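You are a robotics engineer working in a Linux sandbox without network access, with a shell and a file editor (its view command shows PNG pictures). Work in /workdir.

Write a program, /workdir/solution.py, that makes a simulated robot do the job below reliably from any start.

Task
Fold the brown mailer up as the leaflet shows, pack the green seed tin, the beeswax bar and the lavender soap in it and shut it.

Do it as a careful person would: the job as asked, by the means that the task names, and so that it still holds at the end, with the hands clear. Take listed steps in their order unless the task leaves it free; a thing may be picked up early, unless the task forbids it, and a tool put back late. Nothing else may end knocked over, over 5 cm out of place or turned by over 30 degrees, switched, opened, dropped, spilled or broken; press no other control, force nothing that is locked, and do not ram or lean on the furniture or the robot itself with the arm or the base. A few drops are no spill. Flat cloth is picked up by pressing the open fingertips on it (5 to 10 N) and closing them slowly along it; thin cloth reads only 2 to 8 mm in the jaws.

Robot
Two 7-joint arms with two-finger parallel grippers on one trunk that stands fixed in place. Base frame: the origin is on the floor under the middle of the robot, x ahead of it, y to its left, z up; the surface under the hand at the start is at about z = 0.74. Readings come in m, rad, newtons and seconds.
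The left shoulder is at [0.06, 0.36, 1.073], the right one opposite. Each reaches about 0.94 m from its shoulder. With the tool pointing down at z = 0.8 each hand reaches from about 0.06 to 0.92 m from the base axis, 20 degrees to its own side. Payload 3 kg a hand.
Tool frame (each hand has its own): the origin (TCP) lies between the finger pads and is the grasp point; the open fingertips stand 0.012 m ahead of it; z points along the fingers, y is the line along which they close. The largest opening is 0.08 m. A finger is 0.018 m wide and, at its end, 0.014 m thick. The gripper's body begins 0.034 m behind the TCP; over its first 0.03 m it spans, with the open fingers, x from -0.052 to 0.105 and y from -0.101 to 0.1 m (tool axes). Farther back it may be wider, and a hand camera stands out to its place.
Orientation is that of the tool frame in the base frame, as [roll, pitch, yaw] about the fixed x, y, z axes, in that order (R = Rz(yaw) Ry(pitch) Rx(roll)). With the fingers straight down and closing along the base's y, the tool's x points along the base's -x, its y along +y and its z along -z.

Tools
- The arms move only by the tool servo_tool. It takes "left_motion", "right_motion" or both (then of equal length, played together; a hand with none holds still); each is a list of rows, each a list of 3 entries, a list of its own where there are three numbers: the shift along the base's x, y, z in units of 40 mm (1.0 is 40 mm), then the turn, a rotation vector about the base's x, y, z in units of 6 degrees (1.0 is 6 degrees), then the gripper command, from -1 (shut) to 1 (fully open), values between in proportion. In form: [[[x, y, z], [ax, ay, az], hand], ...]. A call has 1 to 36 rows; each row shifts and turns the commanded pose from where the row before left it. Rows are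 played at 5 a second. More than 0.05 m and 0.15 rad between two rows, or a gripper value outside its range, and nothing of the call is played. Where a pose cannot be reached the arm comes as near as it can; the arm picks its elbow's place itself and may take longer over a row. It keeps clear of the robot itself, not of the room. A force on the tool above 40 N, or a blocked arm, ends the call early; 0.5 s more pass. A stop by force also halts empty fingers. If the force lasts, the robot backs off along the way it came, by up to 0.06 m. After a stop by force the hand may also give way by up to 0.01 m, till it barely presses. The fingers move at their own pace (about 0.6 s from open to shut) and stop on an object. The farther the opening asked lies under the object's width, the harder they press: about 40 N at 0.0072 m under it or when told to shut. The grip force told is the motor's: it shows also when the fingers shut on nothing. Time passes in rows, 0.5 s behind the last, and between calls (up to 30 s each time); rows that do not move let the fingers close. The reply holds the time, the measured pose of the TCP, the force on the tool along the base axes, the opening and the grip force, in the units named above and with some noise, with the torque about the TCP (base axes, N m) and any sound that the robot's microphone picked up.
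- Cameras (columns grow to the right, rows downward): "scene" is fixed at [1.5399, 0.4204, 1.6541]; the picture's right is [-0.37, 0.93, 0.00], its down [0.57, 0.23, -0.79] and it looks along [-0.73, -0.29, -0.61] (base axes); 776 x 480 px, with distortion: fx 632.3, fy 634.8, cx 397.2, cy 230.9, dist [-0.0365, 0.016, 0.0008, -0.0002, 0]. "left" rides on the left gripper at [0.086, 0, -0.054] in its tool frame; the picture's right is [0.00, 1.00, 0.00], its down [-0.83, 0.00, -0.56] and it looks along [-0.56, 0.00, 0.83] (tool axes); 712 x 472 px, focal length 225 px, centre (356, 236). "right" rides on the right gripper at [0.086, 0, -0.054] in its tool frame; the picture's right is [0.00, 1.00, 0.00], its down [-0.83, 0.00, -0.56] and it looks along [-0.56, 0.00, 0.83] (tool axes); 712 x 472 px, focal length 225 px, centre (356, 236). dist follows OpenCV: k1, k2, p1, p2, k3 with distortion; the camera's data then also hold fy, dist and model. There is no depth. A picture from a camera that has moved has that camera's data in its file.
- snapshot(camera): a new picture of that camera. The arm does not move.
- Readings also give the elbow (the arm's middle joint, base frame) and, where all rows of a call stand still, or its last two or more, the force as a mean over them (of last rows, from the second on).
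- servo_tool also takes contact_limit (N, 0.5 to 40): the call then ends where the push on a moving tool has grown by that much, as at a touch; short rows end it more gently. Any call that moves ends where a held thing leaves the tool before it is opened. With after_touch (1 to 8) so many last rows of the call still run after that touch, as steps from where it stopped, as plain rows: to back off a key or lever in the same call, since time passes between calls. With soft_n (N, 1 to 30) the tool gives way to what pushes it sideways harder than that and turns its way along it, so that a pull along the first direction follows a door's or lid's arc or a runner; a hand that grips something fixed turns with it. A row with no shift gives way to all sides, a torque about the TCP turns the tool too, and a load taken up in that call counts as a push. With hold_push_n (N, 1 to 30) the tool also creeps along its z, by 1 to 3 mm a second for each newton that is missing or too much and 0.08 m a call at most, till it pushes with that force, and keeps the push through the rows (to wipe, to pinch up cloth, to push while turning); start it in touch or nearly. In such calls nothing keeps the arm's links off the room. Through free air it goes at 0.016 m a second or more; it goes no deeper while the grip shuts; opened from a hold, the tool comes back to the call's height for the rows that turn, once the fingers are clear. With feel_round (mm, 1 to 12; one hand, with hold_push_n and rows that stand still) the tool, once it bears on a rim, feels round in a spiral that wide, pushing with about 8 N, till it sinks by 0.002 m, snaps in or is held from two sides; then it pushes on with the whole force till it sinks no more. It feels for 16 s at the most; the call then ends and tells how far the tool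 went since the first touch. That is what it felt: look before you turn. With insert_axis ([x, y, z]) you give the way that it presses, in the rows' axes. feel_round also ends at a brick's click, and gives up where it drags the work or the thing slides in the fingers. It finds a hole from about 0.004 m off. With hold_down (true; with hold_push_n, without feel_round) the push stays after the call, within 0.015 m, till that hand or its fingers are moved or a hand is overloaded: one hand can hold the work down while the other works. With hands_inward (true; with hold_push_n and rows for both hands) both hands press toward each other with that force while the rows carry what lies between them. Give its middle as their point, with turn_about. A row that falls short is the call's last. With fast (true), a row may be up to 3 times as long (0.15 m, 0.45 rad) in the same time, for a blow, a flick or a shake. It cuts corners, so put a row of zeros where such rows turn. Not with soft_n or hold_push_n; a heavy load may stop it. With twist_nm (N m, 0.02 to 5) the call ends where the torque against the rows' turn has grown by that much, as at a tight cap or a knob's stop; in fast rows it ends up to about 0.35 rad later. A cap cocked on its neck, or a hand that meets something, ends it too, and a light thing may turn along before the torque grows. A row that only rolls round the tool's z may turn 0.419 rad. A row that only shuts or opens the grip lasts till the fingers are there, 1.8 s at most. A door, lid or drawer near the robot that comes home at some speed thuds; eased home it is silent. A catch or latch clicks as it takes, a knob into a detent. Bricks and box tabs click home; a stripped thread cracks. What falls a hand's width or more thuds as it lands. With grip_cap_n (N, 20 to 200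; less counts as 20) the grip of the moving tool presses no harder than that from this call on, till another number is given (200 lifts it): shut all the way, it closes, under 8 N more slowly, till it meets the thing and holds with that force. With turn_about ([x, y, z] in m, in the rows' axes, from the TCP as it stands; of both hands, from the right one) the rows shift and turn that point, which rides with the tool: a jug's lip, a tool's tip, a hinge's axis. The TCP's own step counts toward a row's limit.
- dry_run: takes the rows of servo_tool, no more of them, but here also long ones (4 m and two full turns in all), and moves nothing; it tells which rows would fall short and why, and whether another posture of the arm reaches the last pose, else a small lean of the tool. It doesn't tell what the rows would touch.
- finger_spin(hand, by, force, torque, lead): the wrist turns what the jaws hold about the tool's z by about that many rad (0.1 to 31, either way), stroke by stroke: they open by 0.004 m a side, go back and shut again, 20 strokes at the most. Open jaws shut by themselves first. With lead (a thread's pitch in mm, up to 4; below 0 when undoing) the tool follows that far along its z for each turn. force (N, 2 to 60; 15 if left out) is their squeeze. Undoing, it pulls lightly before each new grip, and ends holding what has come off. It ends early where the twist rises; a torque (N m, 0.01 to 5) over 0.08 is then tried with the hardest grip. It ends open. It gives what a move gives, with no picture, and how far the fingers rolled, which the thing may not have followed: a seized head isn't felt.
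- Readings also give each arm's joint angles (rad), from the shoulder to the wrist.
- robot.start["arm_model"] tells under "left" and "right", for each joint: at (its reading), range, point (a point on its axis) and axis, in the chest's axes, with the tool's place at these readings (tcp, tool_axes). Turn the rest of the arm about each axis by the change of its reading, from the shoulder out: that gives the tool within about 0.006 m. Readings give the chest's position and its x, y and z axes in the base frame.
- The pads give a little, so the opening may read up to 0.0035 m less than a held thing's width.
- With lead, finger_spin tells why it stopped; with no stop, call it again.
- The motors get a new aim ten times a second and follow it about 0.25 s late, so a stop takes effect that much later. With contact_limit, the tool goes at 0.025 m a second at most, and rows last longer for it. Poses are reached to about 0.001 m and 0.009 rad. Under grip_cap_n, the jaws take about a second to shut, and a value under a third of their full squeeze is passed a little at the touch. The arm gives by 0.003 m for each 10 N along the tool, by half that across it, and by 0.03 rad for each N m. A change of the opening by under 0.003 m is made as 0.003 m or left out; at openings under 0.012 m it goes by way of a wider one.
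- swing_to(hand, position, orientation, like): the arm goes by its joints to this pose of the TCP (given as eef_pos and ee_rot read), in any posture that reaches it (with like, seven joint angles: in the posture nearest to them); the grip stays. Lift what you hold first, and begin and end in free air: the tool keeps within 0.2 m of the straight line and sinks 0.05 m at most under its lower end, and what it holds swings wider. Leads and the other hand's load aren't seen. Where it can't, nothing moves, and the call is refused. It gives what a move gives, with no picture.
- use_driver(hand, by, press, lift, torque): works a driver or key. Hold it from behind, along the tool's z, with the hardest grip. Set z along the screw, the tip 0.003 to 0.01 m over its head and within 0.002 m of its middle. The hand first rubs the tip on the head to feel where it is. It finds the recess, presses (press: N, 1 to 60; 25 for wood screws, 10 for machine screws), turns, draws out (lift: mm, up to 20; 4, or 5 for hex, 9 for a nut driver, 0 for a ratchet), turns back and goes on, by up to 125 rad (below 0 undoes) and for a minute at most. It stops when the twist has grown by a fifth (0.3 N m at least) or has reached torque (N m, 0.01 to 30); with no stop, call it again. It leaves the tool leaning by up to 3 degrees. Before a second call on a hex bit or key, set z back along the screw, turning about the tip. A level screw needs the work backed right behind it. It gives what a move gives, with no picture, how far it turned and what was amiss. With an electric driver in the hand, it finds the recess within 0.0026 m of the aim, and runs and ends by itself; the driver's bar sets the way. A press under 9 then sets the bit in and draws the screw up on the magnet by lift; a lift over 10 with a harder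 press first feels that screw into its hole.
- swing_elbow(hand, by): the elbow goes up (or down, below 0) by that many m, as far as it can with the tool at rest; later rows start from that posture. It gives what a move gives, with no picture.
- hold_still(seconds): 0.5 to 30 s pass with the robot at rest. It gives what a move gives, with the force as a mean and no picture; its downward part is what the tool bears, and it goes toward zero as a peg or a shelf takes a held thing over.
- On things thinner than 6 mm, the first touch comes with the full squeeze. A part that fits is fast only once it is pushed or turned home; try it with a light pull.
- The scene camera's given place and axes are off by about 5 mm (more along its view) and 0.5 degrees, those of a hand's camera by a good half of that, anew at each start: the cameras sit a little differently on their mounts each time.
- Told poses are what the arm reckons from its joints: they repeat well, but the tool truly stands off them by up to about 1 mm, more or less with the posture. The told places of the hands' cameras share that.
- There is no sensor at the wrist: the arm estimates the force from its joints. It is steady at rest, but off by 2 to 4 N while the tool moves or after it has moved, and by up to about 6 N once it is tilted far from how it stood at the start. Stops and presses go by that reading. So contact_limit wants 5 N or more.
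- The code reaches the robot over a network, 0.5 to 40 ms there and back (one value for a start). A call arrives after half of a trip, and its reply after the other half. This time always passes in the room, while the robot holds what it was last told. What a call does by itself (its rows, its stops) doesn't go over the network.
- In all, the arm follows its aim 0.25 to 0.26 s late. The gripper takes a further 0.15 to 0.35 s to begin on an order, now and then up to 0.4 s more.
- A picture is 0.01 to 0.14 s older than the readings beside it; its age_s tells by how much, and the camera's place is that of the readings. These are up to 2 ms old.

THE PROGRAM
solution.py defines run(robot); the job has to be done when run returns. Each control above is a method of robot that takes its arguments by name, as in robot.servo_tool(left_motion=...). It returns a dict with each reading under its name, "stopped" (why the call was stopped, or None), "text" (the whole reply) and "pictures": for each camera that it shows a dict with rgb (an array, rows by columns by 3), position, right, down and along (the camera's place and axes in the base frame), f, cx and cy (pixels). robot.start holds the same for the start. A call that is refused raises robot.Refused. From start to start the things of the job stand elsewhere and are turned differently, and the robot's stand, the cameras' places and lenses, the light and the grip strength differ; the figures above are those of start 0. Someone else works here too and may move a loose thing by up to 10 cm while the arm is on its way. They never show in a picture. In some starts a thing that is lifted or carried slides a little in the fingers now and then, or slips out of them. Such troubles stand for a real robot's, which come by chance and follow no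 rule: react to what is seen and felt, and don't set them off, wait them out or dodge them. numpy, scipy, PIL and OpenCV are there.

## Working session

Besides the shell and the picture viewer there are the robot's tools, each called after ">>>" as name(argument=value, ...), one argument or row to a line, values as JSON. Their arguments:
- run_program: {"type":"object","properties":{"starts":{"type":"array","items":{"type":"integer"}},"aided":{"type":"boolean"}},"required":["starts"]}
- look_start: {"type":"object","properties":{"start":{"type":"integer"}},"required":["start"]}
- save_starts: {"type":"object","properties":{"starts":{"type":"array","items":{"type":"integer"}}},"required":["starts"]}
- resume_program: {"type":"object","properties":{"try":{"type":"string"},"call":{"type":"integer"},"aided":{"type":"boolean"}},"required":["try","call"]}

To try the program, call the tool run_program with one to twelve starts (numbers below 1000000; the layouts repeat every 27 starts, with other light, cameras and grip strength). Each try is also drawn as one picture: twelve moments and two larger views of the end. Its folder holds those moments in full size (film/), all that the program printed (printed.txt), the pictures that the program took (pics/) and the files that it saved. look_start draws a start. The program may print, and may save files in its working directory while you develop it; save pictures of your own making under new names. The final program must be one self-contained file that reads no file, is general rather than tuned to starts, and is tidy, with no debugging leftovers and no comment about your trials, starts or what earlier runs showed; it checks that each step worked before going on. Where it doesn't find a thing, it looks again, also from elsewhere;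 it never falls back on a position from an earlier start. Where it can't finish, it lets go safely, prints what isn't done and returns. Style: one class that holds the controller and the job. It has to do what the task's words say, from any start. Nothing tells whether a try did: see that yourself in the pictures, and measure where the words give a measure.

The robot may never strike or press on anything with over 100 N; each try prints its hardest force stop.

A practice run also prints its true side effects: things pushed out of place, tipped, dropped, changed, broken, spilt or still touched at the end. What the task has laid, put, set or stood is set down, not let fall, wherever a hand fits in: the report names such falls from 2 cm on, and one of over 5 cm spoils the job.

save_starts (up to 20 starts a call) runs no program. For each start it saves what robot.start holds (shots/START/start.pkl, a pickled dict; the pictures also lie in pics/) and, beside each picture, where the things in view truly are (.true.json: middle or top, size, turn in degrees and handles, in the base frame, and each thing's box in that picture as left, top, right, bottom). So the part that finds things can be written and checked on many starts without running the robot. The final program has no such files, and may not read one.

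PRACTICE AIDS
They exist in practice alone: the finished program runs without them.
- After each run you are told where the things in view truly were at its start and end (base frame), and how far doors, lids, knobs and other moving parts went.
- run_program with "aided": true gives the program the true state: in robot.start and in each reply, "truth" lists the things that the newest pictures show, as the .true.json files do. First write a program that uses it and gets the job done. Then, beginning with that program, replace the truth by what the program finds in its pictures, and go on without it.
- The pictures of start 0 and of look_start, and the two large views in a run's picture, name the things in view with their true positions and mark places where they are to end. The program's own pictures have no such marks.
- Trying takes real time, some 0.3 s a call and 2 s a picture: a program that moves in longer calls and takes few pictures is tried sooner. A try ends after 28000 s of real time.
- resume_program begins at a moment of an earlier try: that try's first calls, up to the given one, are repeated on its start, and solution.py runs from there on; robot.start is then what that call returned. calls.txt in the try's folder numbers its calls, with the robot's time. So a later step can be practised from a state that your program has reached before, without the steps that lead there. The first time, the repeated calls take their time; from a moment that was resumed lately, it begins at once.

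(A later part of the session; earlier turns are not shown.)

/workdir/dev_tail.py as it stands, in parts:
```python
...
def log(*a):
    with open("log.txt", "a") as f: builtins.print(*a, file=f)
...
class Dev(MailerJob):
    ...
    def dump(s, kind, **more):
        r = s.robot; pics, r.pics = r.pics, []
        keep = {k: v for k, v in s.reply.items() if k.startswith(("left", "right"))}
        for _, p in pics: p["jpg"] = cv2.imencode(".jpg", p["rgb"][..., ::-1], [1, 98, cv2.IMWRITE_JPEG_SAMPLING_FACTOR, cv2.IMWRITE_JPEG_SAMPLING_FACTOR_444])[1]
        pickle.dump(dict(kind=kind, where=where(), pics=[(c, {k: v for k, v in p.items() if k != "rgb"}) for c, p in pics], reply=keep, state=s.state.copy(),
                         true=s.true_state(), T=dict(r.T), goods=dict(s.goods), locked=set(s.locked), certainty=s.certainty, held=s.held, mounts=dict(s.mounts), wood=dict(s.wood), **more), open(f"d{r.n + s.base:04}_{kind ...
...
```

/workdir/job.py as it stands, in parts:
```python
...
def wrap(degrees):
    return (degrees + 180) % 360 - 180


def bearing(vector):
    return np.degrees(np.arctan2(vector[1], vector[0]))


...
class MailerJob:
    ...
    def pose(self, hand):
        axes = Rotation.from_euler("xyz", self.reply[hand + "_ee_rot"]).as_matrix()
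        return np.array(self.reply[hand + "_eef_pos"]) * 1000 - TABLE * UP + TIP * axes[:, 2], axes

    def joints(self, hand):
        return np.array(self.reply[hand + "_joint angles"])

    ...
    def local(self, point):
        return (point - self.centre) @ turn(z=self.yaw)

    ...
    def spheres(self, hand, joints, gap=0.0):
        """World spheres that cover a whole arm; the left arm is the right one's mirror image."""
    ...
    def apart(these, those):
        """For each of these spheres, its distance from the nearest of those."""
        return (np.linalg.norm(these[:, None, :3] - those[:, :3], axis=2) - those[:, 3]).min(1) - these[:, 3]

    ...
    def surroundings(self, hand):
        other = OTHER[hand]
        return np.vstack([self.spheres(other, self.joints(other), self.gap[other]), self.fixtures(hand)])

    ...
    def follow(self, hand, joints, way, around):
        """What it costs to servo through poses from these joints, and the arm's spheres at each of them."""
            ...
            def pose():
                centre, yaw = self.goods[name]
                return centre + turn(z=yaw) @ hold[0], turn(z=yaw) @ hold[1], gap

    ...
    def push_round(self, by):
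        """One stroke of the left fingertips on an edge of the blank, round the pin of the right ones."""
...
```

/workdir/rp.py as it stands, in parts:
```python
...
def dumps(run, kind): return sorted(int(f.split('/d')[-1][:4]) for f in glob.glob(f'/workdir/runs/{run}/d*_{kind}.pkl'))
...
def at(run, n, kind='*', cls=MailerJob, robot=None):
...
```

```bash
cd /workdir; cat lg.sh sm.sh; for s in 32; do sed -n '/== step 2/,$p' runs/075_start$s/log.txt | cut -c1-260 | head -70; done
```

```text
#!/bin/bash
d=$(ls -d /workdir/runs/* | sort -V | tail -1); [ -n "$2" ] && d=$(ls -d /workdir/runs/$2*); echo $d; sed 's/  */ /g; s/\[ /[/g; s/\. / /g; s/\.\]/]/g' $d/log.txt | cut -c1-${1:-200}
#!/bin/bash
date; ./lg.sh 220 $1 | grep "^/\|^==\|^--\|TROUBLE\|STOP\|REFUSED\|heard\|PACKED" | grep -v "set_down.*as was asked" | sed 's/ est .*//; s/(the readings.*//; s/; the command.*//'
== step 2 laying the blank out at call 75
  76 108s travel:519<lay_out:1346<tried:1808 r [ 0.1 36.6 72.8] e F[ 1.3  1.7 -1.1] g49.4  
  77 110s travel:527<lay_out:1346<tried:1808 r [ 0.3 37.7 73. ] e[0.3 0.7 0. ] F[ 1.6  1.4 -1. ] g0.0  
  80 LOOK look:912<lay_out:1347<tried:1808 1s [208, -48] moved [ 0.6 -0.6 -0.1]  ERR [ 0.1 -0.8  0.1] 
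  81 112s lay_out:1349<tried:1808 r [ 0.1 37.9  8.9] e[ 0.1  0.9 -0.1] F[1.8 1.6 0.1] g0.0  
  82 113s press:458<lay_out:1350<tried:1808 r [-0.1 37.3  3.6] e[-0.1  0.3  1.6] F[0.7 3.5 2.6] g0.0  
  83 114s press:458<lay_out:1350<tried:1808 r [-0.1 37.   3.6] e[-0.1  0.   3.5] F[0.6 5.6 5.9] g0.0  
  86 LOOK look:912<lay_out:1351<tried:1808 1s [172, 172] moved [ 0.3  0.2 -0. ]  ERR [ 0.2 -1.   0. ] 
  87 120s lay_out:1355<tried:1808 r [ 80.3 140.7   3.9] e[-0.6  0.2  3.8] F[-1.3  1.   5.3] g0.0 x=594 y=51 
  90 LOOK look:912<lay_out:1357<tried:1808 1s [178, -43] moved [-1.9  1.5 -0.6]  ERR [-0.  -0.9 -0.2] 
  91 124s travel:519<push_round:1394<lay_out:1353 l [188.2  72.5  50.4] e F[ 2.9 -0.3  1. ] g76.6  
  92 125s travel:527<push_round:1394<lay_out:1353 l [187.6  71.8  50.5] e[-0.4 -0.5  0.2] F[ 1.6 -1.2  1.5] g0.0  
  93 133s push_round:1395<lay_out:1353<tried:1808 l [  92.9 -118.5   40.4] e[ -7.8  14.2 -49.9] F[ 2.  -1.7  0.9] g0.0 x=585 y=-14 yaw=41 
  94 134s push_round:1395<lay_out:1353<tried:1808 l [ 100.2 -133.    90.4] e[-0.4 -0.3  0.1] F[ 1.  -0.9  0.6] g0.0  
  97 LOOK look:912<push_round:1398<lay_out:1353 1s [181, -16] moved [ -4.  -11.3   0.5]  ERR [ 0.3 -0.5  0.2] 
  98 137s lift_off:465<lay_out:1342<tried:1808 r [ 6.1 73.7 50.1] e[-2.3  0.7  0.1] F[-1.1  0.9 -1.5] g0.0  
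  99 138s lay_out:1349<tried:1808 r [-1.4 36.6  9.5] e[-1.4 -0.4  0.5] F[-0.9  1.4 -0.8] g0.0  
  100 139s press:458<lay_out:1350<tried:1808 r [-1.2 36.9  3.7] e[-1.2 -0.1  1.7] F[-1.9  2.1  2.4] g0.0  
  101 140s press:458<lay_out:1350<tried:1808 r [-1.1 36.9  3.6] e[-1.1 -0.1  3.4] F[-3.5  2.7  5.8] g0.0  
  104 LOOK look:912<lay_out:1351<tried:1808 1s [196, -26] moved [-0.2  0.  -0. ]  ERR [ 0.3 -0.4  0.1] 
  105 143s lay_out:1355<tried:1808 r [17.1 60.   3.8] e[-1.6 -0.2  3.6] F[-2.5 -0.3  7.6] g0.0 y=12 
  108 LOOK look:912<lay_out:1357<tried:1808 1s [207, -34] moved [ 0.1  0.2 -0. ]  ERR [ 0.2 -0.8 -0.1] 
  109 146s travel:518<push_round:1394<lay_out:1353 l [195.9  50.3 330.8] e[-0.7 -0.4  0.5] F[ 2.5 -0.3 -0.1] g0.0  
  110 149s travel:519<push_round:1394<lay_out:1353 l [-106.5  224.3  329.9] e F[3.1 1.6 0. ] g0.0  
  111 150s travel:527<push_round:1394<lay_out:1353 l [-106.   223.5  188.7] e[  0.3  -0.5 138.4] F[1.9 2.  0.7] g0.0  left hand out of reach, approached as far as the arm can: row 4 (row 4: the arm would meet the other arm; short by 0.017 m and 0.0 rad) 
TROUBLE ValueError('a pose is out of reach') move:408<go:429<travel:527<push_round:1394<lay_out:1353
-- laying the blank out: x=584 y=13 yaw=41 tinX=356 tinY=-150 barX=283 barY=43 soapX=296 soapY=-46 leafletX=519 leafletY=-369 est [584.4  11.6  41.   -0.1  -0.8   0.7   0.6  -1.   -1.   -0.6   0.5   0.2  -1.3   1.6  -0.   -0.4   0.7   0.7   0.7]
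  112 151s recover:1788<recover:1935<tried:1808 l [-105.8  223.9  188.2] e[ 0.2  0.4 -0.5] F[1.7 1.5 0.5] g0.0 | r [-0.3 41.   3.7] e[-1.3  0.4  0.1] F[-0.3  2.2  0.5] g0.0  
  113 152s wait:449<recover:1789<recover:1935 l [-105.8  223.9  188.2] e[ 0.2  0.4 -0.5] F[1.7 1.5 0.5] g0.0 | r [-0.4 40.8  3.7] e[-1.3  0.2  0.1] F[-0.9  2.2  0.3] g0.0  
  114 153s grip:446<let_go:472<recover:1796 l [-105.8  223.9  188.2] e[ 0.2  0.4 -0.5] F[1.7 1.5 0.5] g0.0  
  115 155s let_go:473<recover:1796<recover:1935 l [-106.2  224.6  268. ] e[-0.1  0.9 -0.7] F[ 1.5  1.2 -1.2] g0.0  
  116 156s grip:446<let_go:474<recover:1796 l [-106.2  224.5  267.8] e[-0.2  0.8 -0.9] F[ 1.5  1.2 -1.1] g0.0  
  117 157s grip:446<let_go:472<recover:1796 r [-0.4 40.8  3.7] e[-1.3  0.2  0.1] F[-0.8  2.1  0.3] g0.0  
  118 159s let_go:473<recover:1796<recover:1935 r [-8.3 32.8 83.3] e[-1.7  0.5  0.5] F[-1.1  2.2  0. ] g0.0  
  119 160s grip:446<let_go:474<recover:1796 r [-8.1 32.8 83. ] e[-1.5  0.5  0.2] F[-0.6  2.4 -0.2] g0.0  
  120 162s rise:443<recover:1800<recover:1935 l [-106.5  224.3  398.7] e[-0.4  0.6  0. ] F[ 1.9 -0.3  0.2] g0.0  
  121 164s rise:443<recover:1800<recover:1935 r [ -8.   32.6 211.8] e[-1.4  0.3 -1. ] F[-1.1  0.1 -0.4] g0.0  
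  122 166s travel:519<park:555<review:921 r [-179.9 -108.7  314.9] e F[-0.8  1.6  0.7] g0.0  
  123 168s travel:519<park:555<review:921 l [ 83.  193.7 314.8] e F[0.7 0.7 0.6] g0.0  
  126 LOOK review:923<recover:1801<recover:1935 1s [295, -44] moved [-0.9  0.5  0.1]  ERR [ 0.5 -0.7 -0.1] 
  127 172s travel:519<lay_out:1346<tried:1808 r [ 0.2 36.9 72.7] e F[-0.6  2.   0.4] g0.0  
  130 LOOK look:912<lay_out:1347<tried:1808 2s [239, -43] moved [-0.3 -0.1 -0. ]  ERR [ 0.2 -0.8 -0.1] 
  131 175s lay_out:1349<tried:1808 r [-0.1 37.2  9.6] e[-0.1  0.2  0.6] F[-1.4  1.2 -0.3] g0.0  
  132 176s press:458<lay_out:1350<tried:1808 r [ 0.1 36.9  3.9] e[ 0.1 -0.1  1.9] F[-1.8  0.8  4.2] g0.0  
  133 177s press:458<lay_out:1350<tried:1808 r [ 0.2 36.9  3.8] e[ 0.2 -0.1  3.4] F[-2.6  1.2  6.7] g0.0  
  136 LOOK look:912<lay_out:1351<tried:1808 1s [207, 207, -6] moved [0.5 0.2 0. ]  ERR [ 0.3 -0.8  0.2] 
  137 180s travel:519<push_round:1394<lay_out:1353 l [-106.7  224.   250.5] e F[ 2.6  2.5 -1. ] g0.0  
  138 181s travel:527<push_round:1394<lay_out:1353 l [-106.   224.   177.7] e[  0.4   0.  127.4] F[2.3 0.8 0.6] g0.0  left hand out of reach, approached as far as the arm can: row 3 (row 3: the arm would meet the other arm; short by 0.028 m and 0.0 rad) 
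TROUBLE ValueError('a pose is out of reach') move:408<go:429<travel:527<push_round:1394<lay_out:1353
-- laying the blank out: x=583 y=13 yaw=41 tinX=356 tinY=-150 barX=283 barY=43 soapX=296 soapY=-46 leafletX=519 leafletY=-369 est [583.7  12.2  41.1   0.5  -0.8   0.8   0.3  -1.2  -1.4  -0.5   0.6  -0.3   2.1   1.5  -0.5  -0.    0.5   0.3   1.1]
  139 181s recover:1788<recover:1935<tried:1808 l [-106.   224.2  177.8] e[-0.   0.1  0.1] F[2.2 0.6 0.6] g0.0 | r [-0.4 37.1  3.9] e[-0.   0.   0.1] F[-0.7  1.2  1.3] g0.0  
  140 183s wait:449<recover:1789<recover:1935 l [-106.   224.2  177.8] e[-0.   0.1  0.1] F[2.2 0.6 0.7] g0.0 | r [-0.4 37.1  3.9] e[-0.   0.   0.1] F[-0.7  1.2  0.8] g0.0  
  141 184s grip:446<let_go:472<recover:1796 l [-106.   224.2  177.8] e[-0.   0.1  0.1] F[2.2 0.7 0.7] g0.0  
  142 186s let_go:473<recover:1796<recover:1935 l [-105.9  224.5  258.4] e[0.  0.7 0.7] F[ 2.   2.1 -1.2] g0.0  
  143 187s grip:446<let_go:474<recover:1796 l [-105.9  224.3  258.1] e[0.1 0.5 0.4] F[ 2.   2.2 -1.2] g0.0  
  144 187s grip:446<let_go:472<recover:1796 r [-0.4 37.1  3.9] e[-0.   0.   0.1] F[-0.8  1.2  0.7] g0.0  
  145 189s let_go:473<recover:1796<recover:1935 r [-8.7 28.5 83.3] e[-0.6 -0.2  0.3] F[-0.2  1.3  0.4] g0.0  
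  146 190s grip:446<let_go:474<recover:1796 r [-8.6 28.7 83.4] e[-0.5  0.1  0.4] F[-0.4  1.3  0.6] g0.0  
  147 192s rise:443<recover:1800<recover:1935 l [-106.   224.   387.8] e[0.  0.2 0.1] F[2.6 0.2 0.6] g0.0  
  148 194s rise:443<recover:1800<recover:1935 r [ -9.   28.3 213.3] e[-0.9 -0.3  0.3] F[-2.7  0.8 -2.1] g0.0  
  149 197s travel:519<park:555<review:921 r [-179.9 -109.2  314.6] e F[-1.9  2.4 -0.8] g0.0  
  150 199s travel:519<park:555<review:921 l [ 83.6 192.5 314.8] e F[ 2.7 -0.5  0. ] g0.0  
  153 LOOK review:923<recover:1801<recover:1935 1s [296, 296, -39] moved [ 0.1  0.1 -0. ]  ERR [ 0.4 -0.6  0.2] 
  154 203s travel:519<lay_out:1346<tried:1808 r [-0.3 37.2 72.6] e F[-1.1  1.6 -0.7] g0.0  
  157 LOOK look:912<lay_out:1347<tried:1808 1s [240, -24] moved [-0.2 -0.3 -0.1]  ERR [ 0.1 -1.   0.1] 
  158 206s lay_out:1349<tried:1808 r [ 0.4 36.   9.6] e[ 0.4 -1.   0.6] F[1.2 0.4 0.4] g0.0  
  159 206s press:458<lay_out:1350<tried:1808 r [ 0.9 36.5  3.7] e[ 0.9 -0.5  1.7] F[-0.7  1.2  2.8] g0.0  
  160 207s press:458<lay_out:1350<tried:1808 r [ 0.9 36.5  3.6] e[ 0.9 -0.5  3.4] F[-2.6  1.4  6.2] g0.0  
  163 LOOK look:912<lay_out:1351<tried:1808 1s [207, 207, -13] moved [0.2 0.3 0.1]  ERR [ 0.2 -0.6  0.2] 
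  164 210s travel:519<push_round:1394<lay_out:1353 l [-106.7  223.8  250. ] e F[ 2.4  0.9 -0.1] g0.0  
```

```bash
cd /workdir && for s in 10 28 29 32 35 36 40 43 44 45 46 47; do echo "--- $s"; grep -h "TROUBLE\|STOP\|REFUSED\|tries [2-9]" runs/075_start$s/log.txt | cut -c1-230 | head -12; done
```

```text
--- 10
  24 33s set_down:1062<clear_table:1084<tried:1808 l [-148.    99.3   12. ] e[0.2 0.4 5.4] F[-1.5 -1.3 -1.6] g42.6 tinX=694 STOP stopped in row 4 (left hand): the force on the tool changed by as much as was asked; the commanded po
  52 70s set_down:1062<clear_table:1084<tried:1808 l [-177.5   19.3   12.3] e[-0.7  0.6  5.3] F[-2.   0.2 -1.9] g33.6  STOP stopped in row 4 (left hand): the force on the tool changed by as much as was asked; the commanded pose no
  66 90s set_down:1062<clear_table:1084<tried:1808 l [242.1  31.9   9.1] e[-0.  -0.5  5.1] F[-1.4 -0.4 -1.1] g33.3  STOP stopped in row 4 (left hand): the force on the tool changed by as much as was asked; the commanded pose now l
  165 212s set_down:1062<clear_table:1084<lay_out:1362 r [-265.9 -134.7    6.9] e[ 0.6 -0.7  2.9] F[-1.8 -0.4  1.4] g61.4  STOP stopped in row 4 (right hand): the force on the tool changed by as much as was asked; the commanded po
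  405 678s grip:446<roll_side:1617<tried:1808 l [-85.7   0.1  21.8] e[-0.7  0.1  0.8] F[ 1.2  0.1 -1.2] g22.4 lbe=89 lwt=77 liw=88 STOP stopped in row 1 (left hand): the held thing left the tool; the commanded pose is now the meas
  406 679s insist:1640<roll_side:1616<tried:1808 l [-87.8  -0.2  21.4] e[ 0.7 -0.2  0.4] F[ 1.9 -0.5 -1.2] g22.4 lwt=80 STOP stopped in row 1 (left hand): the held thing left the tool; the commanded pose is now the measured one
  408 681s grip:446<roll_side:1617<tried:1808 l [-89.1  -0.2  21.2] e[-0.6 -0.2  0.2] F[-0.4 -0.9  0. ] g15.4 lwt=70 liw=106 STOP stopped in row 1 (left hand): the held thing left the tool; the commanded pose is now the measured o
  409 682s insist:1640<roll_side:1618<tried:1808 l [-90.1  -0.1  21.4] e[ 0.4 -0.1  0.4] F[ 0.5 -1.6 -0.3] g15.4  STOP stopped in row 1 (left hand): the held thing left the tool; the commanded pose is now the measured one
  457 758s grip:446<roll_side:1617<tried:1808 r [90.2  0.9 21.8] e[1.7 0.9 0.8] F[0.9 0.9 0.2] g12.5 rwt=70 riw=108 y=216 STOP stopped in row 1 (right hand): the held thing left the tool; the commanded pose is now the measured one
  458 759s insist:1640<roll_side:1618<tried:1808 r [90.   0.6 21. ] e[-0.5  0.6  0. ] F[0.6 0.7 0.1] g15.4  STOP stopped in row 1 (right hand): the held thing left the tool; the commanded pose is now the measured one
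--- 28
  24 33s set_down:1062<clear_table:1084<tried:1808 r [167.8 264.8   6.1] e[-1.1 -0.3  2.1] F[ 0.6 -0.6  0.8] g39.5  STOP stopped in row 4 (right hand): the force on the tool changed by as much as was asked; the commanded pose now 
  54 78s set_down:1062<clear_table:1084<tried:1808 r [-181.1   18.4   12.9] e[0.8 0.3 5.9] F[2.5 1.3 3. ] g33.6  STOP stopped in row 4 (right hand): the force on the tool changed by as much as was asked; the commanded pose now l
  68 99s set_down:1062<clear_table:1084<tried:1808 r [241.9 214.6   6.5] e[-0.6  0.4  2.5] F[-0.4 -0.9  3.2] g33.6  STOP stopped in row 4 (right hand): the force on the tool changed by as much as was asked; the commanded pose now 
  207 316s fold_walls:1496<tried:1808 l [ 2.4 32.1 38.1] e[ 2.4 14.6 17.1] F[1.6 0.6 6.6] g0.0 | r [ -9.2 -21.8   6.5] e[0.8 0.2 8.3] F[ 1.6 -1.2  3.5] g0.0 bw=120 lid=-6 x=567 y=-28 STOP stopped in row 25 (right hand): the force 
  341 612s insist:1640<roll_side:1616<tried:1808 l [-86.5  -0.3  21.2] e[ 2.  -0.3  0.2] F[ 3.2 -0.6 -0.4] g22.0 lfe=89 lbe=89 low=89 lwt=93 liw=70 y=59 STOP stopped in row 1 (left hand): the held thing left the tool; the commande
  391 689s grip:446<roll_side:1617<tried:1808 r [87.9  0.1 20.2] e[-0.6  0.1 -0.8] F[1.2 1.4 1.3] g15.4 rwt=70 riw=109 y=60 STOP stopped in row 1 (right hand): the held thing left the tool; the commanded pose is now the measured o
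--- 29
  24 35s set_down:1062<clear_table:1084<tried:1808 r [241.   85.9  11.5] e[ 0.7 -0.7  6.3] F[-0.4  1.7  1.6] g42.2  STOP stopped in row 4 (right hand): the force on the tool changed by as much as was asked; the commanded pose now 
  39 55s set_down:1062<clear_table:1084<tried:1808 l [-171.4  -70.    11.7] e[-0.2 -0.4  5.1] F[-1.4 -0.2  3.2] g65.5  STOP stopped in row 4 (left hand): the force on the tool changed by as much as was asked; the commanded pose no
  53 74s set_down:1062<clear_table:1084<tried:1808 l [123.3 239.5   6.6] e[ 0.1 -0.3  2.6] F[ 0.8 -1.1 -0.1] g33.4  STOP stopped in row 4 (left hand): the force on the tool changed by as much as was asked; the commanded pose now l
TROUBLE ValueError('a pose is out of reach') move:408<go:429<travel:527<push_round:1394<lay_out:1353
== ok laying the blank out tries 2 real 170s
--- 32
  24 33s set_down:1062<clear_table:1084<tried:1808 l [ 52.8 402.1   6.9] e[-0.6 -0.3  1.8] F[ 0.8 -0.7  2.2] g39.6  STOP stopped in row 4 (left hand): the force on the tool changed by as much as was asked; the commanded pose now l
  38 56s set_down:1062<clear_table:1084<tried:1808 l [-64.9 369.9   8.1] e[0.5 0.2 2. ] F[ 1.9 -2.   1.7] g60.5  STOP stopped in row 4 (left hand): the force on the tool changed by as much as was asked; the commanded pose now li
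  53 76s set_down:1062<clear_table:1084<tried:1808 r [-164.1   21.9   11.7] e[-0.4  0.4  5.1] F[ 3.5  0.8 -0.6] g33.6  STOP stopped in row 4 (right hand): the force on the tool changed by as much as was asked; the commanded pose n
  67 97s set_down:1062<clear_table:1084<tried:1808 r [141.6 393.5   7.2] e[1.  0.4 3.2] F[1.  2.1 0.3] g33.4  STOP stopped in row 4 (right hand): the force on the tool changed by as much as was asked; the commanded pose now l
TROUBLE ValueError('a pose is out of reach') move:408<go:429<travel:527<push_round:1394<lay_out:1353
TROUBLE ValueError('a pose is out of reach') move:408<go:429<travel:527<push_round:1394<lay_out:1353
TROUBLE ValueError('a pose is out of reach') move:408<go:429<travel:527<push_round:1394<lay_out:1353
TROUBLE ValueError('a pose is out of reach') move:408<go:429<travel:527<push_round:1394<lay_out:1353
TROUBLE ValueError('a pose is out of reach') move:408<go:429<travel:527<push_round:1394<lay_out:1353
TROUBLE ValueError('a pose is out of reach') move:408<go:429<travel:527<push_round:1394<lay_out:1353
== FAILED laying the blank out tries 6 real 278s
--- 35
  24 36s set_down:1062<clear_table:1084<tried:1808 l [242.4 -78.9   6.2] e[0.8 0.6 2.2] F[ 0.1 -0.3  2.8] g33.5  STOP stopped in row 4 (left hand): the force on the tool changed by as much as was asked; the commanded pose now li
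  38 57s set_down:1062<clear_table:1084<tried:1808 l [258.6  14.4   7.7] e[0.4 2.1 2.6] F[0.6 0.5 0.6] g42.5  STOP stopped in row 4 (left hand): the force on the tool changed by as much as was asked; the commanded pose now li
--- 36
  23 33s set_down:1062<clear_table:1084<tried:1808 l [ 23.5 -64.7  11.7] e[ 0.7 -0.2  4.6] F[-1.   0.8  0.3] g65.6  STOP stopped in row 4 (left hand): the force on the tool changed by as much as was asked; the commanded pose now l
  37 52s set_down:1062<clear_table:1084<tried:1808 l [153.  324.    6.3] e[0.5 0.8 2.3] F[-1.4 -0.1  1.4] g33.4  STOP stopped in row 4 (left hand): the force on the tool changed by as much as was asked; the commanded pose now li
  51 74s set_down:1062<clear_table:1084<tried:1808 l [ 61.4 335.1   7.9] e[-0.7  0.5  2.8] F[-0.5  1.  -0.2] g60.4  STOP stopped in row 4 (left hand): the force on the tool changed by as much as was asked; the commanded pose now l
  88 117s push_round:1395<lay_out:1353<tried:1808 l [181.8  20.7  -0.5] e[ -9.4  41.  -90.8] F[-0.1 -0.2  2. ] g0.0 | r [13.5 64.4  3.7] e[-0.3 -0.7  3.6] F[-3.1  1.5  1.2] g0.0 x=583 y=39 yaw=43 STOP stopped in row 14 (left hand)
TROUBLE RuntimeError('stopped in row 14 (left hand): the force on the tool passed its limit at 40 N (the readings are from after the stop); the commanded pose is now the measured one') move:418<go:429<push_round:1395<lay_out:1353
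116 REFUSED swing_to it found no way there; nothing moved travel:519<push_round:1394<lay_out:1353
117 REFUSED swing_to it found no way there; nothing moved travel:519<push_round:1394<lay_out:1353
118 REFUSED swing_to it found no way there; nothing moved travel:519<push_round:1394<lay_out:1353
TROUBLE ValueError('a pose is out of reach') move:408<go:429<travel:527<push_round:1394<lay_out:1353
TROUBLE ValueError('a pose is out of reach') move:408<go:429<travel:527<push_round:1394<lay_out:1353
TROUBLE ValueError('a pose is out of reach') move:408<go:429<travel:527<push_round:1394<lay_out:1353
TROUBLE ValueError('a pose is out of reach') move:408<go:429<travel:527<push_round:1394<lay_out:1353
--- 40
  24 33s set_down:1062<clear_table:1084<tried:1808 l [ 202.2 -239.6    5.9] e[0.4 0.8 1.9] F[-0.  -0.7  1.1] g39.4  STOP stopped in row 4 (left hand): the force on the tool changed by as much as was asked; the commanded pose now l
  38 54s set_down:1062<clear_table:1084<tried:1808 l [276.6 -97.7   7.7] e[-0.1 -0.1  2.6] F[-0.6 -0.3  0.2] g60.3  STOP stopped in row 4 (left hand): the force on the tool changed by as much as was asked; the commanded pose now l
  53 76s set_down:1062<clear_table:1084<tried:1808 r [-11.4 192.1  10.9] e[ 1.1 -0.2  4.3] F[-0.1  1.9  0. ] g33.6  STOP stopped in row 4 (right hand): the force on the tool changed by as much as was asked; the commanded pose now 
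  66 89s clear_table:1083<tried:1808 r [ 14.  112.8  44.1] e[-259.4  102.7   27.7] F[ 0.6  1.8 -0.1] g15.1 barX=668 barY=-95 STOP stopped in row 5 (right hand): the held thing left the tool; the commanded pose is now the measured 
TROUBLE RuntimeError('the beeswax bar slipped out of the jaws') still_held:1055<clear_table:1083
== ok making room tries 2 real 117s
  268 399s lift_off:465<fold_walls:1498<tried:1808 r [ -7.6 -24.7   6.5] e[  2.4  -2.7 -17.5] F[-0.8 -3.4  1.8] g0.0 bw=134 lid=-34 rbe=-1 lbe=-1 y=69 STOP stopped in row 2 (right hand): the force on the tool passed its limit at 4
  398 688s grip:446<roll_side:1617<tried:1808 l [-85.5   0.3  22.2] e[-0.5  0.3  1.2] F[-1.   0.1  0.8] g16.2 lfe=90 lbe=90 lwt=75 liw=94 STOP stopped in row 1 (left hand): the held thing left the tool; the commanded pose is now t
  400 690s grip:446<roll_side:1617<tried:1808 l [-88.4  -0.1  21. ] e[ 0.1 -0.1  0. ] F[ 1.4 -0.5  0.2] g14.5 lwt=73 liw=100 STOP stopped in row 1 (left hand): the held thing left the tool; the commanded pose is now the measured o
--- 43
  23 32s set_down:1062<clear_table:1084<tried:1808 l [-109.3  -86.2   10.3] e[-0.2 -0.   5.2] F[0.2 0.6 2.1] g60.5  STOP stopped in row 4 (left hand): the force on the tool changed by as much as was asked; the commanded pose now l
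  37 52s set_down:1062<clear_table:1084<tried:1808 l [268.7 157.6   6.7] e[ 0.8 -0.7  2.7] F[-1.1  2.9  0.7] g42.5  STOP stopped in row 4 (left hand): the force on the tool changed by as much as was asked; the commanded pose now l
  51 71s set_down:1062<clear_table:1084<tried:1808 l [ -95.7 -161.2    9.7] e[ 0.2 -0.2  2.7] F[ 0.5 -0.2  1.2] g65.4  STOP stopped in row 4 (left hand): the force on the tool changed by as much as was asked; the commanded pose no
  65 92s set_down:1062<clear_table:1084<tried:1808 l [287.9  80.6   5.7] e[-0.3 -0.2  1.7] F[-2.4  1.7  1.1] g33.5  STOP stopped in row 4 (left hand): the force on the tool changed by as much as was asked; the commanded pose now l
  118 168s push_round:1395<lay_out:1353<tried:1808 l [-90.5 226.5   0.6] e[-133.7  -47.5  -89.7] F[ 0.1 -2.6  0.8] g9.9 | r [ 0.  39.3  4.6] e[-0.8 -0.9  4.1] F[-0.1 -0.9 -1. ] g0.0 x=584 yaw=34 STOP stopped in row 9 (left hand): 
TROUBLE RuntimeError('stopped in row 9 (left hand): the force on the tool passed its limit at 46 N (the readings are from after the stop); the commanded pose is now the measured one') move:418<go:429<push_round:1395<lay_out:1353
  119 169s recover:1788<recover:1935<tried:1808 l [-90.2 226.5   0.3] e[ 0.3  0.  -0.3] F[ 1.1 -0.9  1.1] g0.0 | r [ 0.5 39.4  4.2] e[ 0.4  0.1 -0.4] F[ 0.1 -0.5 -1.6] g0.0  STOP stopped in row 1 (left hand): the force on the tool
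TROUBLE in recover RuntimeError('stopped in row 1 (left hand): the force on the tool passed its limit at 40 N (the readings are from after the stop); the commanded pose is now the measured one') move:418<recover:1788
== ok laying the blank out tries 2 real 172s
  172 236s rub_front_up:1423<fold_front:1437<tried:1808 l [-24.4  15.2   6. ] e[0.4 1.7 7.8] F[1.7 0.1 3. ] g0.0 | r [  30.9 -115.2   19.6] e[  0.9 -10.3 -12.8] F[-0.  -0.1  1. ] g0.0 fw=5 y=124 yaw=2 STOP stopped in row 16 (left 
  271 417s lift_off:465<fold_walls:1498<tried:1808 r [ -7.4 -24.5   6.3] e[  2.6  -2.5 -17.7] F[-0.4 -1.3 -0.5] g0.0 bw=134 lid=-36 rbe=-1 lbe=-1 x=564 y=92 STOP stopped in row 2 (right hand): the force on the tool passed its limi
  398 700s grip:446<roll_side:1617<tried:1808 l [-84.5   0.7  21.4] e[0.5 0.7 0.4] F[ 2.7  1.9 -0.5] g20.8 lwt=90 liw=74 STOP stopped in row 1 (left hand): the held thing left the tool; the commanded pose is now the measured one
--- 44
  24 37s set_down:1062<clear_table:1084<tried:1808 l [-202.9  117.4    6.3] e[0.4 0.4 2.3] F[-0.3 -0.3  0.7] g42.4  STOP stopped in row 4 (left hand): the force on the tool changed by as much as was asked; the commanded pose now l
  38 56s set_down:1062<clear_table:1084<tried:1808 r [204.7 -36.   10.2] e[-0.4 -0.6  5.1] F[ 3.1 -1.2  1.4] g65.4  STOP stopped in row 4 (right hand): the force on the tool changed by as much as was asked; the commanded pose now 
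  52 76s set_down:1062<clear_table:1084<tried:1808 r [-144.4  268.     5.9] e[-0.1  0.   1.9] F[-0.  -1.5  0.1] g33.4  STOP stopped in row 4 (right hand): the force on the tool changed by as much as was asked; the commanded pose n
  162 254s lift_off:465<fold_walls:1498<tried:1808 r [ -8.4 -24.    6. ] e[  1.6  -2.  -18. ] F[ 2.  -2.1  2.1] g7.4 bw=134 lid=-35 rbe=-1 lbe=-1 STOP stopped in row 2 (right hand): the force on the tool passed its limit at 40 N (
  292 542s grip:446<roll_side:1617<tried:1808 l [-85.   -0.5  21.3] e[ 0.  -0.5  0.3] F[ 0.9 -0.3 -0.8] g21.8 lwt=84 liw=80 STOP stopped in row 1 (left hand): the held thing left the tool; the commanded pose is now the measured on
--- 45
  24 35s set_down:1062<clear_table:1084<tried:1808 r [196.7 173.7   6.1] e[-0.2 -0.7  2.1] F[ 0.9 -0.2  3.5] g33.4  STOP stopped in row 4 (right hand): the force on the tool changed by as much as was asked; the commanded pose now 
  40 58s set_down:1062<clear_table:1084<tried:1808 l [-90.6   5.8  12. ] e[-0.5  0.1  5. ] F[-0.8 -0.7 -0.6] g60.4  STOP stopped in row 4 (left hand): the force on the tool changed by as much as was asked; the commanded pose now l
  55 83s set_down:1062<clear_table:1084<tried:1808 l [272.1  72.8   5.2] e[-0.9 -0.6  1.2] F[-0.4 -0.2  0.1] g42.6  STOP stopped in row 4 (left hand): the force on the tool changed by as much as was asked; the commanded pose now l
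  212 327s fold_walls:1496<tried:1808 l [ 2.2 32.1 37.4] e[ 2.2 14.6 16.5] F[0.4 3.3 2.5] g0.0 | r [ -7.9 -22.    6.4] e[2.1 0.  8.2] F[ 1.  -0.5  2.3] g0.0 bw=116 lid=-2 x=573 y=46 STOP stopped in row 25 (right hand): the force o
  347 628s grip:446<roll_side:1617<tried:1808 l [-88.3   0.5  21.5] e[0.2 0.5 0.5] F[2.5 1.4 0.6] g14.1 lwt=73 liw=100 STOP stopped in row 1 (left hand): the held thing left the tool; the commanded pose is now the measured one
  393 702s grip:446<roll_side:1617<tried:1808 r [84.6 -0.3 21.7] e[-0.4 -0.3  0.7] F[ 0.  -0.3  3.9] g21.7 rfe=90 rbe=90 row=89 rwt=92 riw=71 STOP stopped in row 1 (right hand): the held thing left the tool; the commanded pose is 
  395 704s grip:446<roll_side:1617<tried:1808 r [88.6  0.4 21. ] e[0.1 0.4 0. ] F[ 0.6 -1.2  2.3] g13.7 rwt=72 riw=103 STOP stopped in row 1 (right hand): the held thing left the tool; the commanded pose is now the measured one
--- 46
  24 33s set_down:1062<clear_table:1084<tried:1808 r [-107.1  222.6   10.3] e[ 0.3 -0.5  4.2] F[-1.6 -1.2  0.3] g42.6  STOP stopped in row 4 (right hand): the force on the tool changed by as much as was asked; the commanded pose n
  54 77s set_down:1062<clear_table:1084<tried:1808 l [224.6 314.8  20.6] e[ 0.4  0.1 13.6] F[ 0.3 -2.1  0.6] g33.0  STOP stopped in row 3 (left hand): the force on the tool changed by as much as was asked; the commanded pose now l
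  69 97s set_down:1062<clear_table:1084<tried:1808 r [224.  329.8   8.4] e[-0.1  0.   2.3] F[-0.2  0.1  0.4] g33.5  STOP stopped in row 4 (right hand): the force on the tool changed by as much as was asked; the commanded pose now 
  83 112s set_down:1062<clear_table:1084<tried:1808 r [224.3 328.7   8.3] e[ 0.2 -1.   2.2] F[0.1 0.5 4.2] g33.5  STOP stopped in row 4 (right hand): the force on the tool changed by as much as was asked; the commanded pose now l
  97 128s set_down:1062<clear_table:1084<tried:1808 r [223.7 330.1   8.4] e[-0.3  0.4  2.3] F[-0.7  0.6  1.1] g33.5  STOP stopped in row 4 (right hand): the force on the tool changed by as much as was asked; the commanded pose now
  129 163s set_down:1062<clear_table:1084<tried:1808 l [248.9  87.2   6.6] e[-1.  -0.8  2.6] F[-0.3 -1.1  0.2] g33.4  STOP stopped in row 4 (left hand): the force on the tool changed by as much as was asked; the commanded pose now
== ok making room tries 2 real 153s
  398 683s grip:446<roll_side:1617<tried:1808 l [-85.2  -0.3  20.9] e[-0.2 -0.3 -0.1] F[-4.1 -0.4  0.9] g16.5 low=90 lwt=76 liw=93 STOP stopped in row 1 (left hand): the held thing left the tool; the commanded pose is now the meas
  446 758s grip:446<roll_side:1617<tried:1808 r [84.9  0.4 22.1] e[-0.1  0.4  1.1] F[ 1.5 -0.6  0.3] g22.1 rfe=90 rbe=90 row=89 rwt=84 riw=78 STOP stopped in row 1 (right hand): the held thing left the tool; the commanded pose is 
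--- 47
  23 32s clear_table:1083<tried:1808 r [ -4.3 282.7  43.1] e[-200.7  384.3   26.7] F[-1.   0.3  0.6] g14.2 tinX=797 tinY=-130 STOP stopped in row 4 (right hand): the held thing left the tool; the commanded pose is now the measured
TROUBLE RuntimeError('the green seed tin slipped out of the jaws') still_held:1055<clear_table:1083
  49 69s set_down:1062<clear_table:1084<tried:1808 r [ 195.9 -101.6    6.8] e[-0.5  0.2  2.8] F[-1.4 -0.8  2.7] g42.3  STOP stopped in row 4 (right hand): the force on the tool changed by as much as was asked; the commanded pose n
== ok making room tries 2 real 91s
```

```bash
cd /workdir && cat > /tmp/q.py <<'EOF'
from rp import *
class J(MailerJob):
    def posture(s, hand, way, partner=()):
        r = super().posture(hand, way, partner)
        if sys._getframe(1).f_code.co_name == 'push_round':
            around = s.spheres('right', s.joints('right'))
            shapes = s.follow(hand, r[1], way, s.surroundings(hand))[1]
            d = np.array([s.apart(b, around) for b in shapes])
            print('opt', s.local(way[0][0]), '->', s.local(way[-1][0]), 'cam', round(bearing(way[0][1][:, 0])), 'cost', round(r[0]), r[1].round(2), 'arm gap', d.min().round(), np.unravel_index(d.argmin(), d.shape))
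        return r
    def travel(s, hand, *way, **k): print('travel', s.local(way[0][0]), round(bearing(way[0][1][:, 0]))); raise SystemExit
for run, n in (('075_start32', 108), ('075_start36', None), ('075_start29', None)):
    if n is None:
        L = open(f'runs/{run}/log.txt').read().split('\n'); i = [k for k, l in enumerate(L) if 'would meet' in l or 'out of reach' in l][0]
        print(L[i][-220:]); n = max(d for d in dumps(run, 'look') if d < int(L[i].split()[0]))
    j = at(run, n, 'look', J); j.state = j.dump['true']; print(run, n, j.state[:3], j.work_place, j.joints('right'), j.pose('right')[0])
    try: j.push_round(1.1 * wrap(j.work_place[1] - j.yaw))
    except SystemExit: pass
EOF
PYTHONPATH=. python3 /tmp/q.py; grep -n "^11[01]\b\|^ *11[01]\b" runs/075_start32/calls.txt | cut -c1-600
```

```text
110:110 148.7 s swing_to
111:111 150.1 s servo_toolTraceback (most recent call last):
  File "/tmp/q.py", line 1, in <module>
    from rp import *
  File "/workdir/rp.py", line 4, in <module>
    from job import *
  File "/workdir/job.py", line 13, in <module>
    import cv2
ModuleNotFoundError: No module named 'cv2'
```

View /workdir/runs/075_start32/film.png

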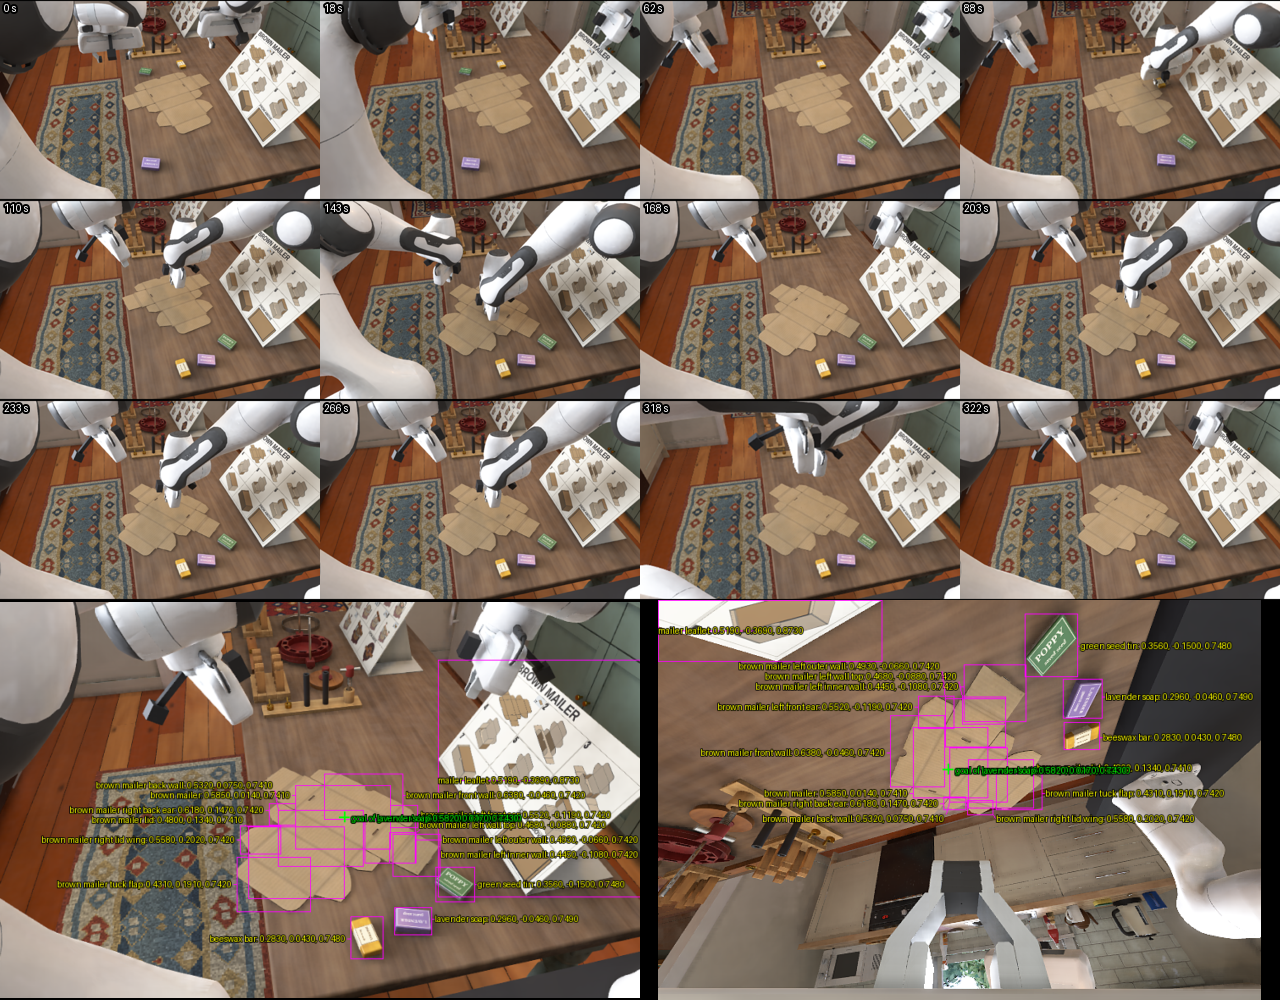

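```bash
cd /workdir && cp /tmp/q.py q.py && python3 q.py; grep -h "would meet\|out of reach" runs/07[345]_start*/log.txt | grep -o "row [0-9]*: [^;]*" | sed 's/row [0-9]*: //' | sort | uniq -c
```

```text
075_start32 108 [584.2  12.4  41.1] (array([560. ,   2.3,   0. ]), np.int64(0)) [ 0.6  0.7  0.1  1.9  0.1  0.4 -1.1] [558.9  42.    3.8]
opt [188.   61.5   0.3] -> [176.7 -29.4   0.3] cam 60 cost 55 [-0.6  1.3  1.1  1.7 -1.3  1.1 -1.2] arm gap 32.0 (np.int64(2), np.int64(14))
opt [188.   62.1   0.3] -> [181.7 -13.8   0.3] cam 90 cost 29 [-0.6  1.3  1.1  1.7 -1.4  1.1 -0.6] arm gap 44.0 (np.int64(1), np.int64(14))
opt [-96.4 224.    0.3] -> [ 64.8 236.3   0.3] cam 90 cost 6 [ 0.7  0.4 -0.   2.7  0.   0.1 -0.9] arm gap 20.0 (np.int64(0), np.int64(44))
opt [-94.6 224.    0.3] -> [ 62.9 238.2   0.3] cam 120 cost 6 [ 0.7  0.4 -0.   2.7  0.   0.1 -0.4] arm gap 20.0 (np.int64(0), np.int64(44))
opt [122.6 205.5   0.3] -> [159.1 170.8   0.3] cam 60 cost 1 [ 0.2  0.5  0.   2.4 -0.   0.3 -1.9] arm gap 57.0 (np.int64(0), np.int64(14))
opt [122.1 203.9   0.3] -> [157.2 167.7   0.3] cam 90 cost 1 [ 0.2  0.5 -0.   2.4  0.   0.3 -1.3] arm gap 56.0 (np.int64(0), np.int64(14))
opt [121.3 201.3   0.3] -> [158.1 169.2   0.3] cam 120 cost 1 [ 0.2  0.5 -0.   2.4  0.   0.3 -0.8] arm gap 54.0 (np.int64(0), np.int64(14))
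travel [-106.4  224.    50.3] 90
<lay_out:1353 l [-106.   223.9  171.8] e[  0.4  -0.1 121.5] F[-0.2 -1.1  0.7] g0.0  left hand out of reach, approached as far as the arm can: row 3 (row 3: the arm would meet the other arm; short by 0.022 m and 0.0 rad) 
075_start36 115 [583.6  38.8  42.8] (array([560. ,  33.4,   0. ]), np.int64(0)) [ 0.6  0.8  0.1  1.8  0.1  0.4 -1. ] [557.6  66.5   3.5]
opt [188.   61.3   0.3] -> [182.  -14.9   0.3] cam 60 cost 25 [-0.7  1.3  1.1  1.7 -1.4  1.1 -1.2] arm gap 48.0 (np.int64(1), np.int64(14))
opt [188.   62.2   0.3] -> [181.1 -17.    0.3] cam 90 cost 27 [-0.7  1.3  1.1  1.7 -1.4  1.1 -0.7] arm gap 46.0 (np.int64(1), np.int64(14))
opt [-96.3 224.    0.3] -> [ 65.4 235.4   0.3] cam 90 cost 7 [ 0.6  0.4 -0.   2.7  0.   0.  -0.9] arm gap 23.0 (np.int64(0), np.int64(44))
opt [-94.8 224.    0.3] -> [ 63.3 237.4   0.3] cam 120 cost 7 [ 0.6  0.4 -0.   2.7  0.   0.  -0.4] arm gap 23.0 (np.int64(0), np.int64(44))
opt [122.6 205.5   0.3] -> [159.3 170.7   0.3] cam 60 cost 1 [ 0.2  0.5  0.   2.4 -0.   0.2 -1.9] arm gap 61.0 (np.int64(0), np.int64(14))
opt [122.1 204.1   0.3] -> [157.6 167.8   0.3] cam 90 cost 1 [ 0.2  0.5 -0.   2.4  0.   0.2 -1.4] arm gap 60.0 (np.int64(0), np.int64(14))
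opt [121.2 201.    0.3] -> [158.2 168.8   0.3] cam 120 cost 1 [ 0.2  0.5 -0.   2.4  0.   0.2 -0.9] arm gap 58.0 (np.int64(0), np.int64(14))
travel [-106.3  224.    50.3] 90
394<lay_out:1353 l [-105.7  223.8  113.4] e[-0.1 -0.2 63.1] F[-1.2 -0.1  0.3] g0.0  left hand out of reach, approached as far as the arm can: row 9 (row 9: the arm would meet the other arm; short by 0.026 m and 0.0 rad) 
075_start29 93 [582.6  88.2  50.1] (array([560. ,  86.7,   0. ]), np.int64(0)) [ 0.7  0.9  0.   1.6  0.1  0.6 -0.9] [563.3 132.2   3.9]
opt [188.   60.5   0.3] -> [178.  -16.9   0.3] cam 60 cost 57 [-0.9  1.3  1.1  1.9 -1.4  1.1 -1.2] arm gap 35.0 (np.int64(2), np.int64(14))
opt [188.   62.4   0.3] -> [177.2 -18.6   0.3] cam 90 cost 50 [-0.9  1.3  1.1  1.9 -1.4  1.1 -0.7] arm gap 33.0 (np.int64(2), np.int64(14))
opt [188.   60.1   0.3] -> [188.8  43.2   0.3] cam 120 cost 13 [-0.7  1.   0.8  1.9 -1.1  0.8 -0.3] arm gap 31.0 (np.int64(1), np.int64(17))
opt [-95.6 224.    0.3] -> [ 66.4 254.    0.3] cam 120 cost 22 [ 0.6  0.3 -0.   2.8  0.  -0.  -0.4] arm gap 13.0 (np.int64(0), np.int64(44))
opt [122.5 205.3   0.3] -> [158.9 176.2   0.3] cam 60 cost 7 [-0.2  0.5  0.2  2.5 -0.5  0.2 -1.6] arm gap 76.0 (np.int64(0), np.int64(29))
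opt [122.3 204.8   0.3] -> [157.6 174.2   0.3] cam 90 cost 7 [-0.2  0.5  0.2  2.5 -0.5  0.2 -1.1] arm gap 75.0 (np.int64(1), np.int64(14))
opt [121.  200.6   0.3] -> [157.  173.2   0.3] cam 120 cost 7 [-0.2  0.5  0.2  2.5 -0.5  0.2 -0.6] arm gap 74.0 (np.int64(1), np.int64(14))
travel [-105.6  224.    50.3] 120
      7 joint 5, 6 at its end (1 is at the shoulder)
     12 the arm would meet the other arm
```

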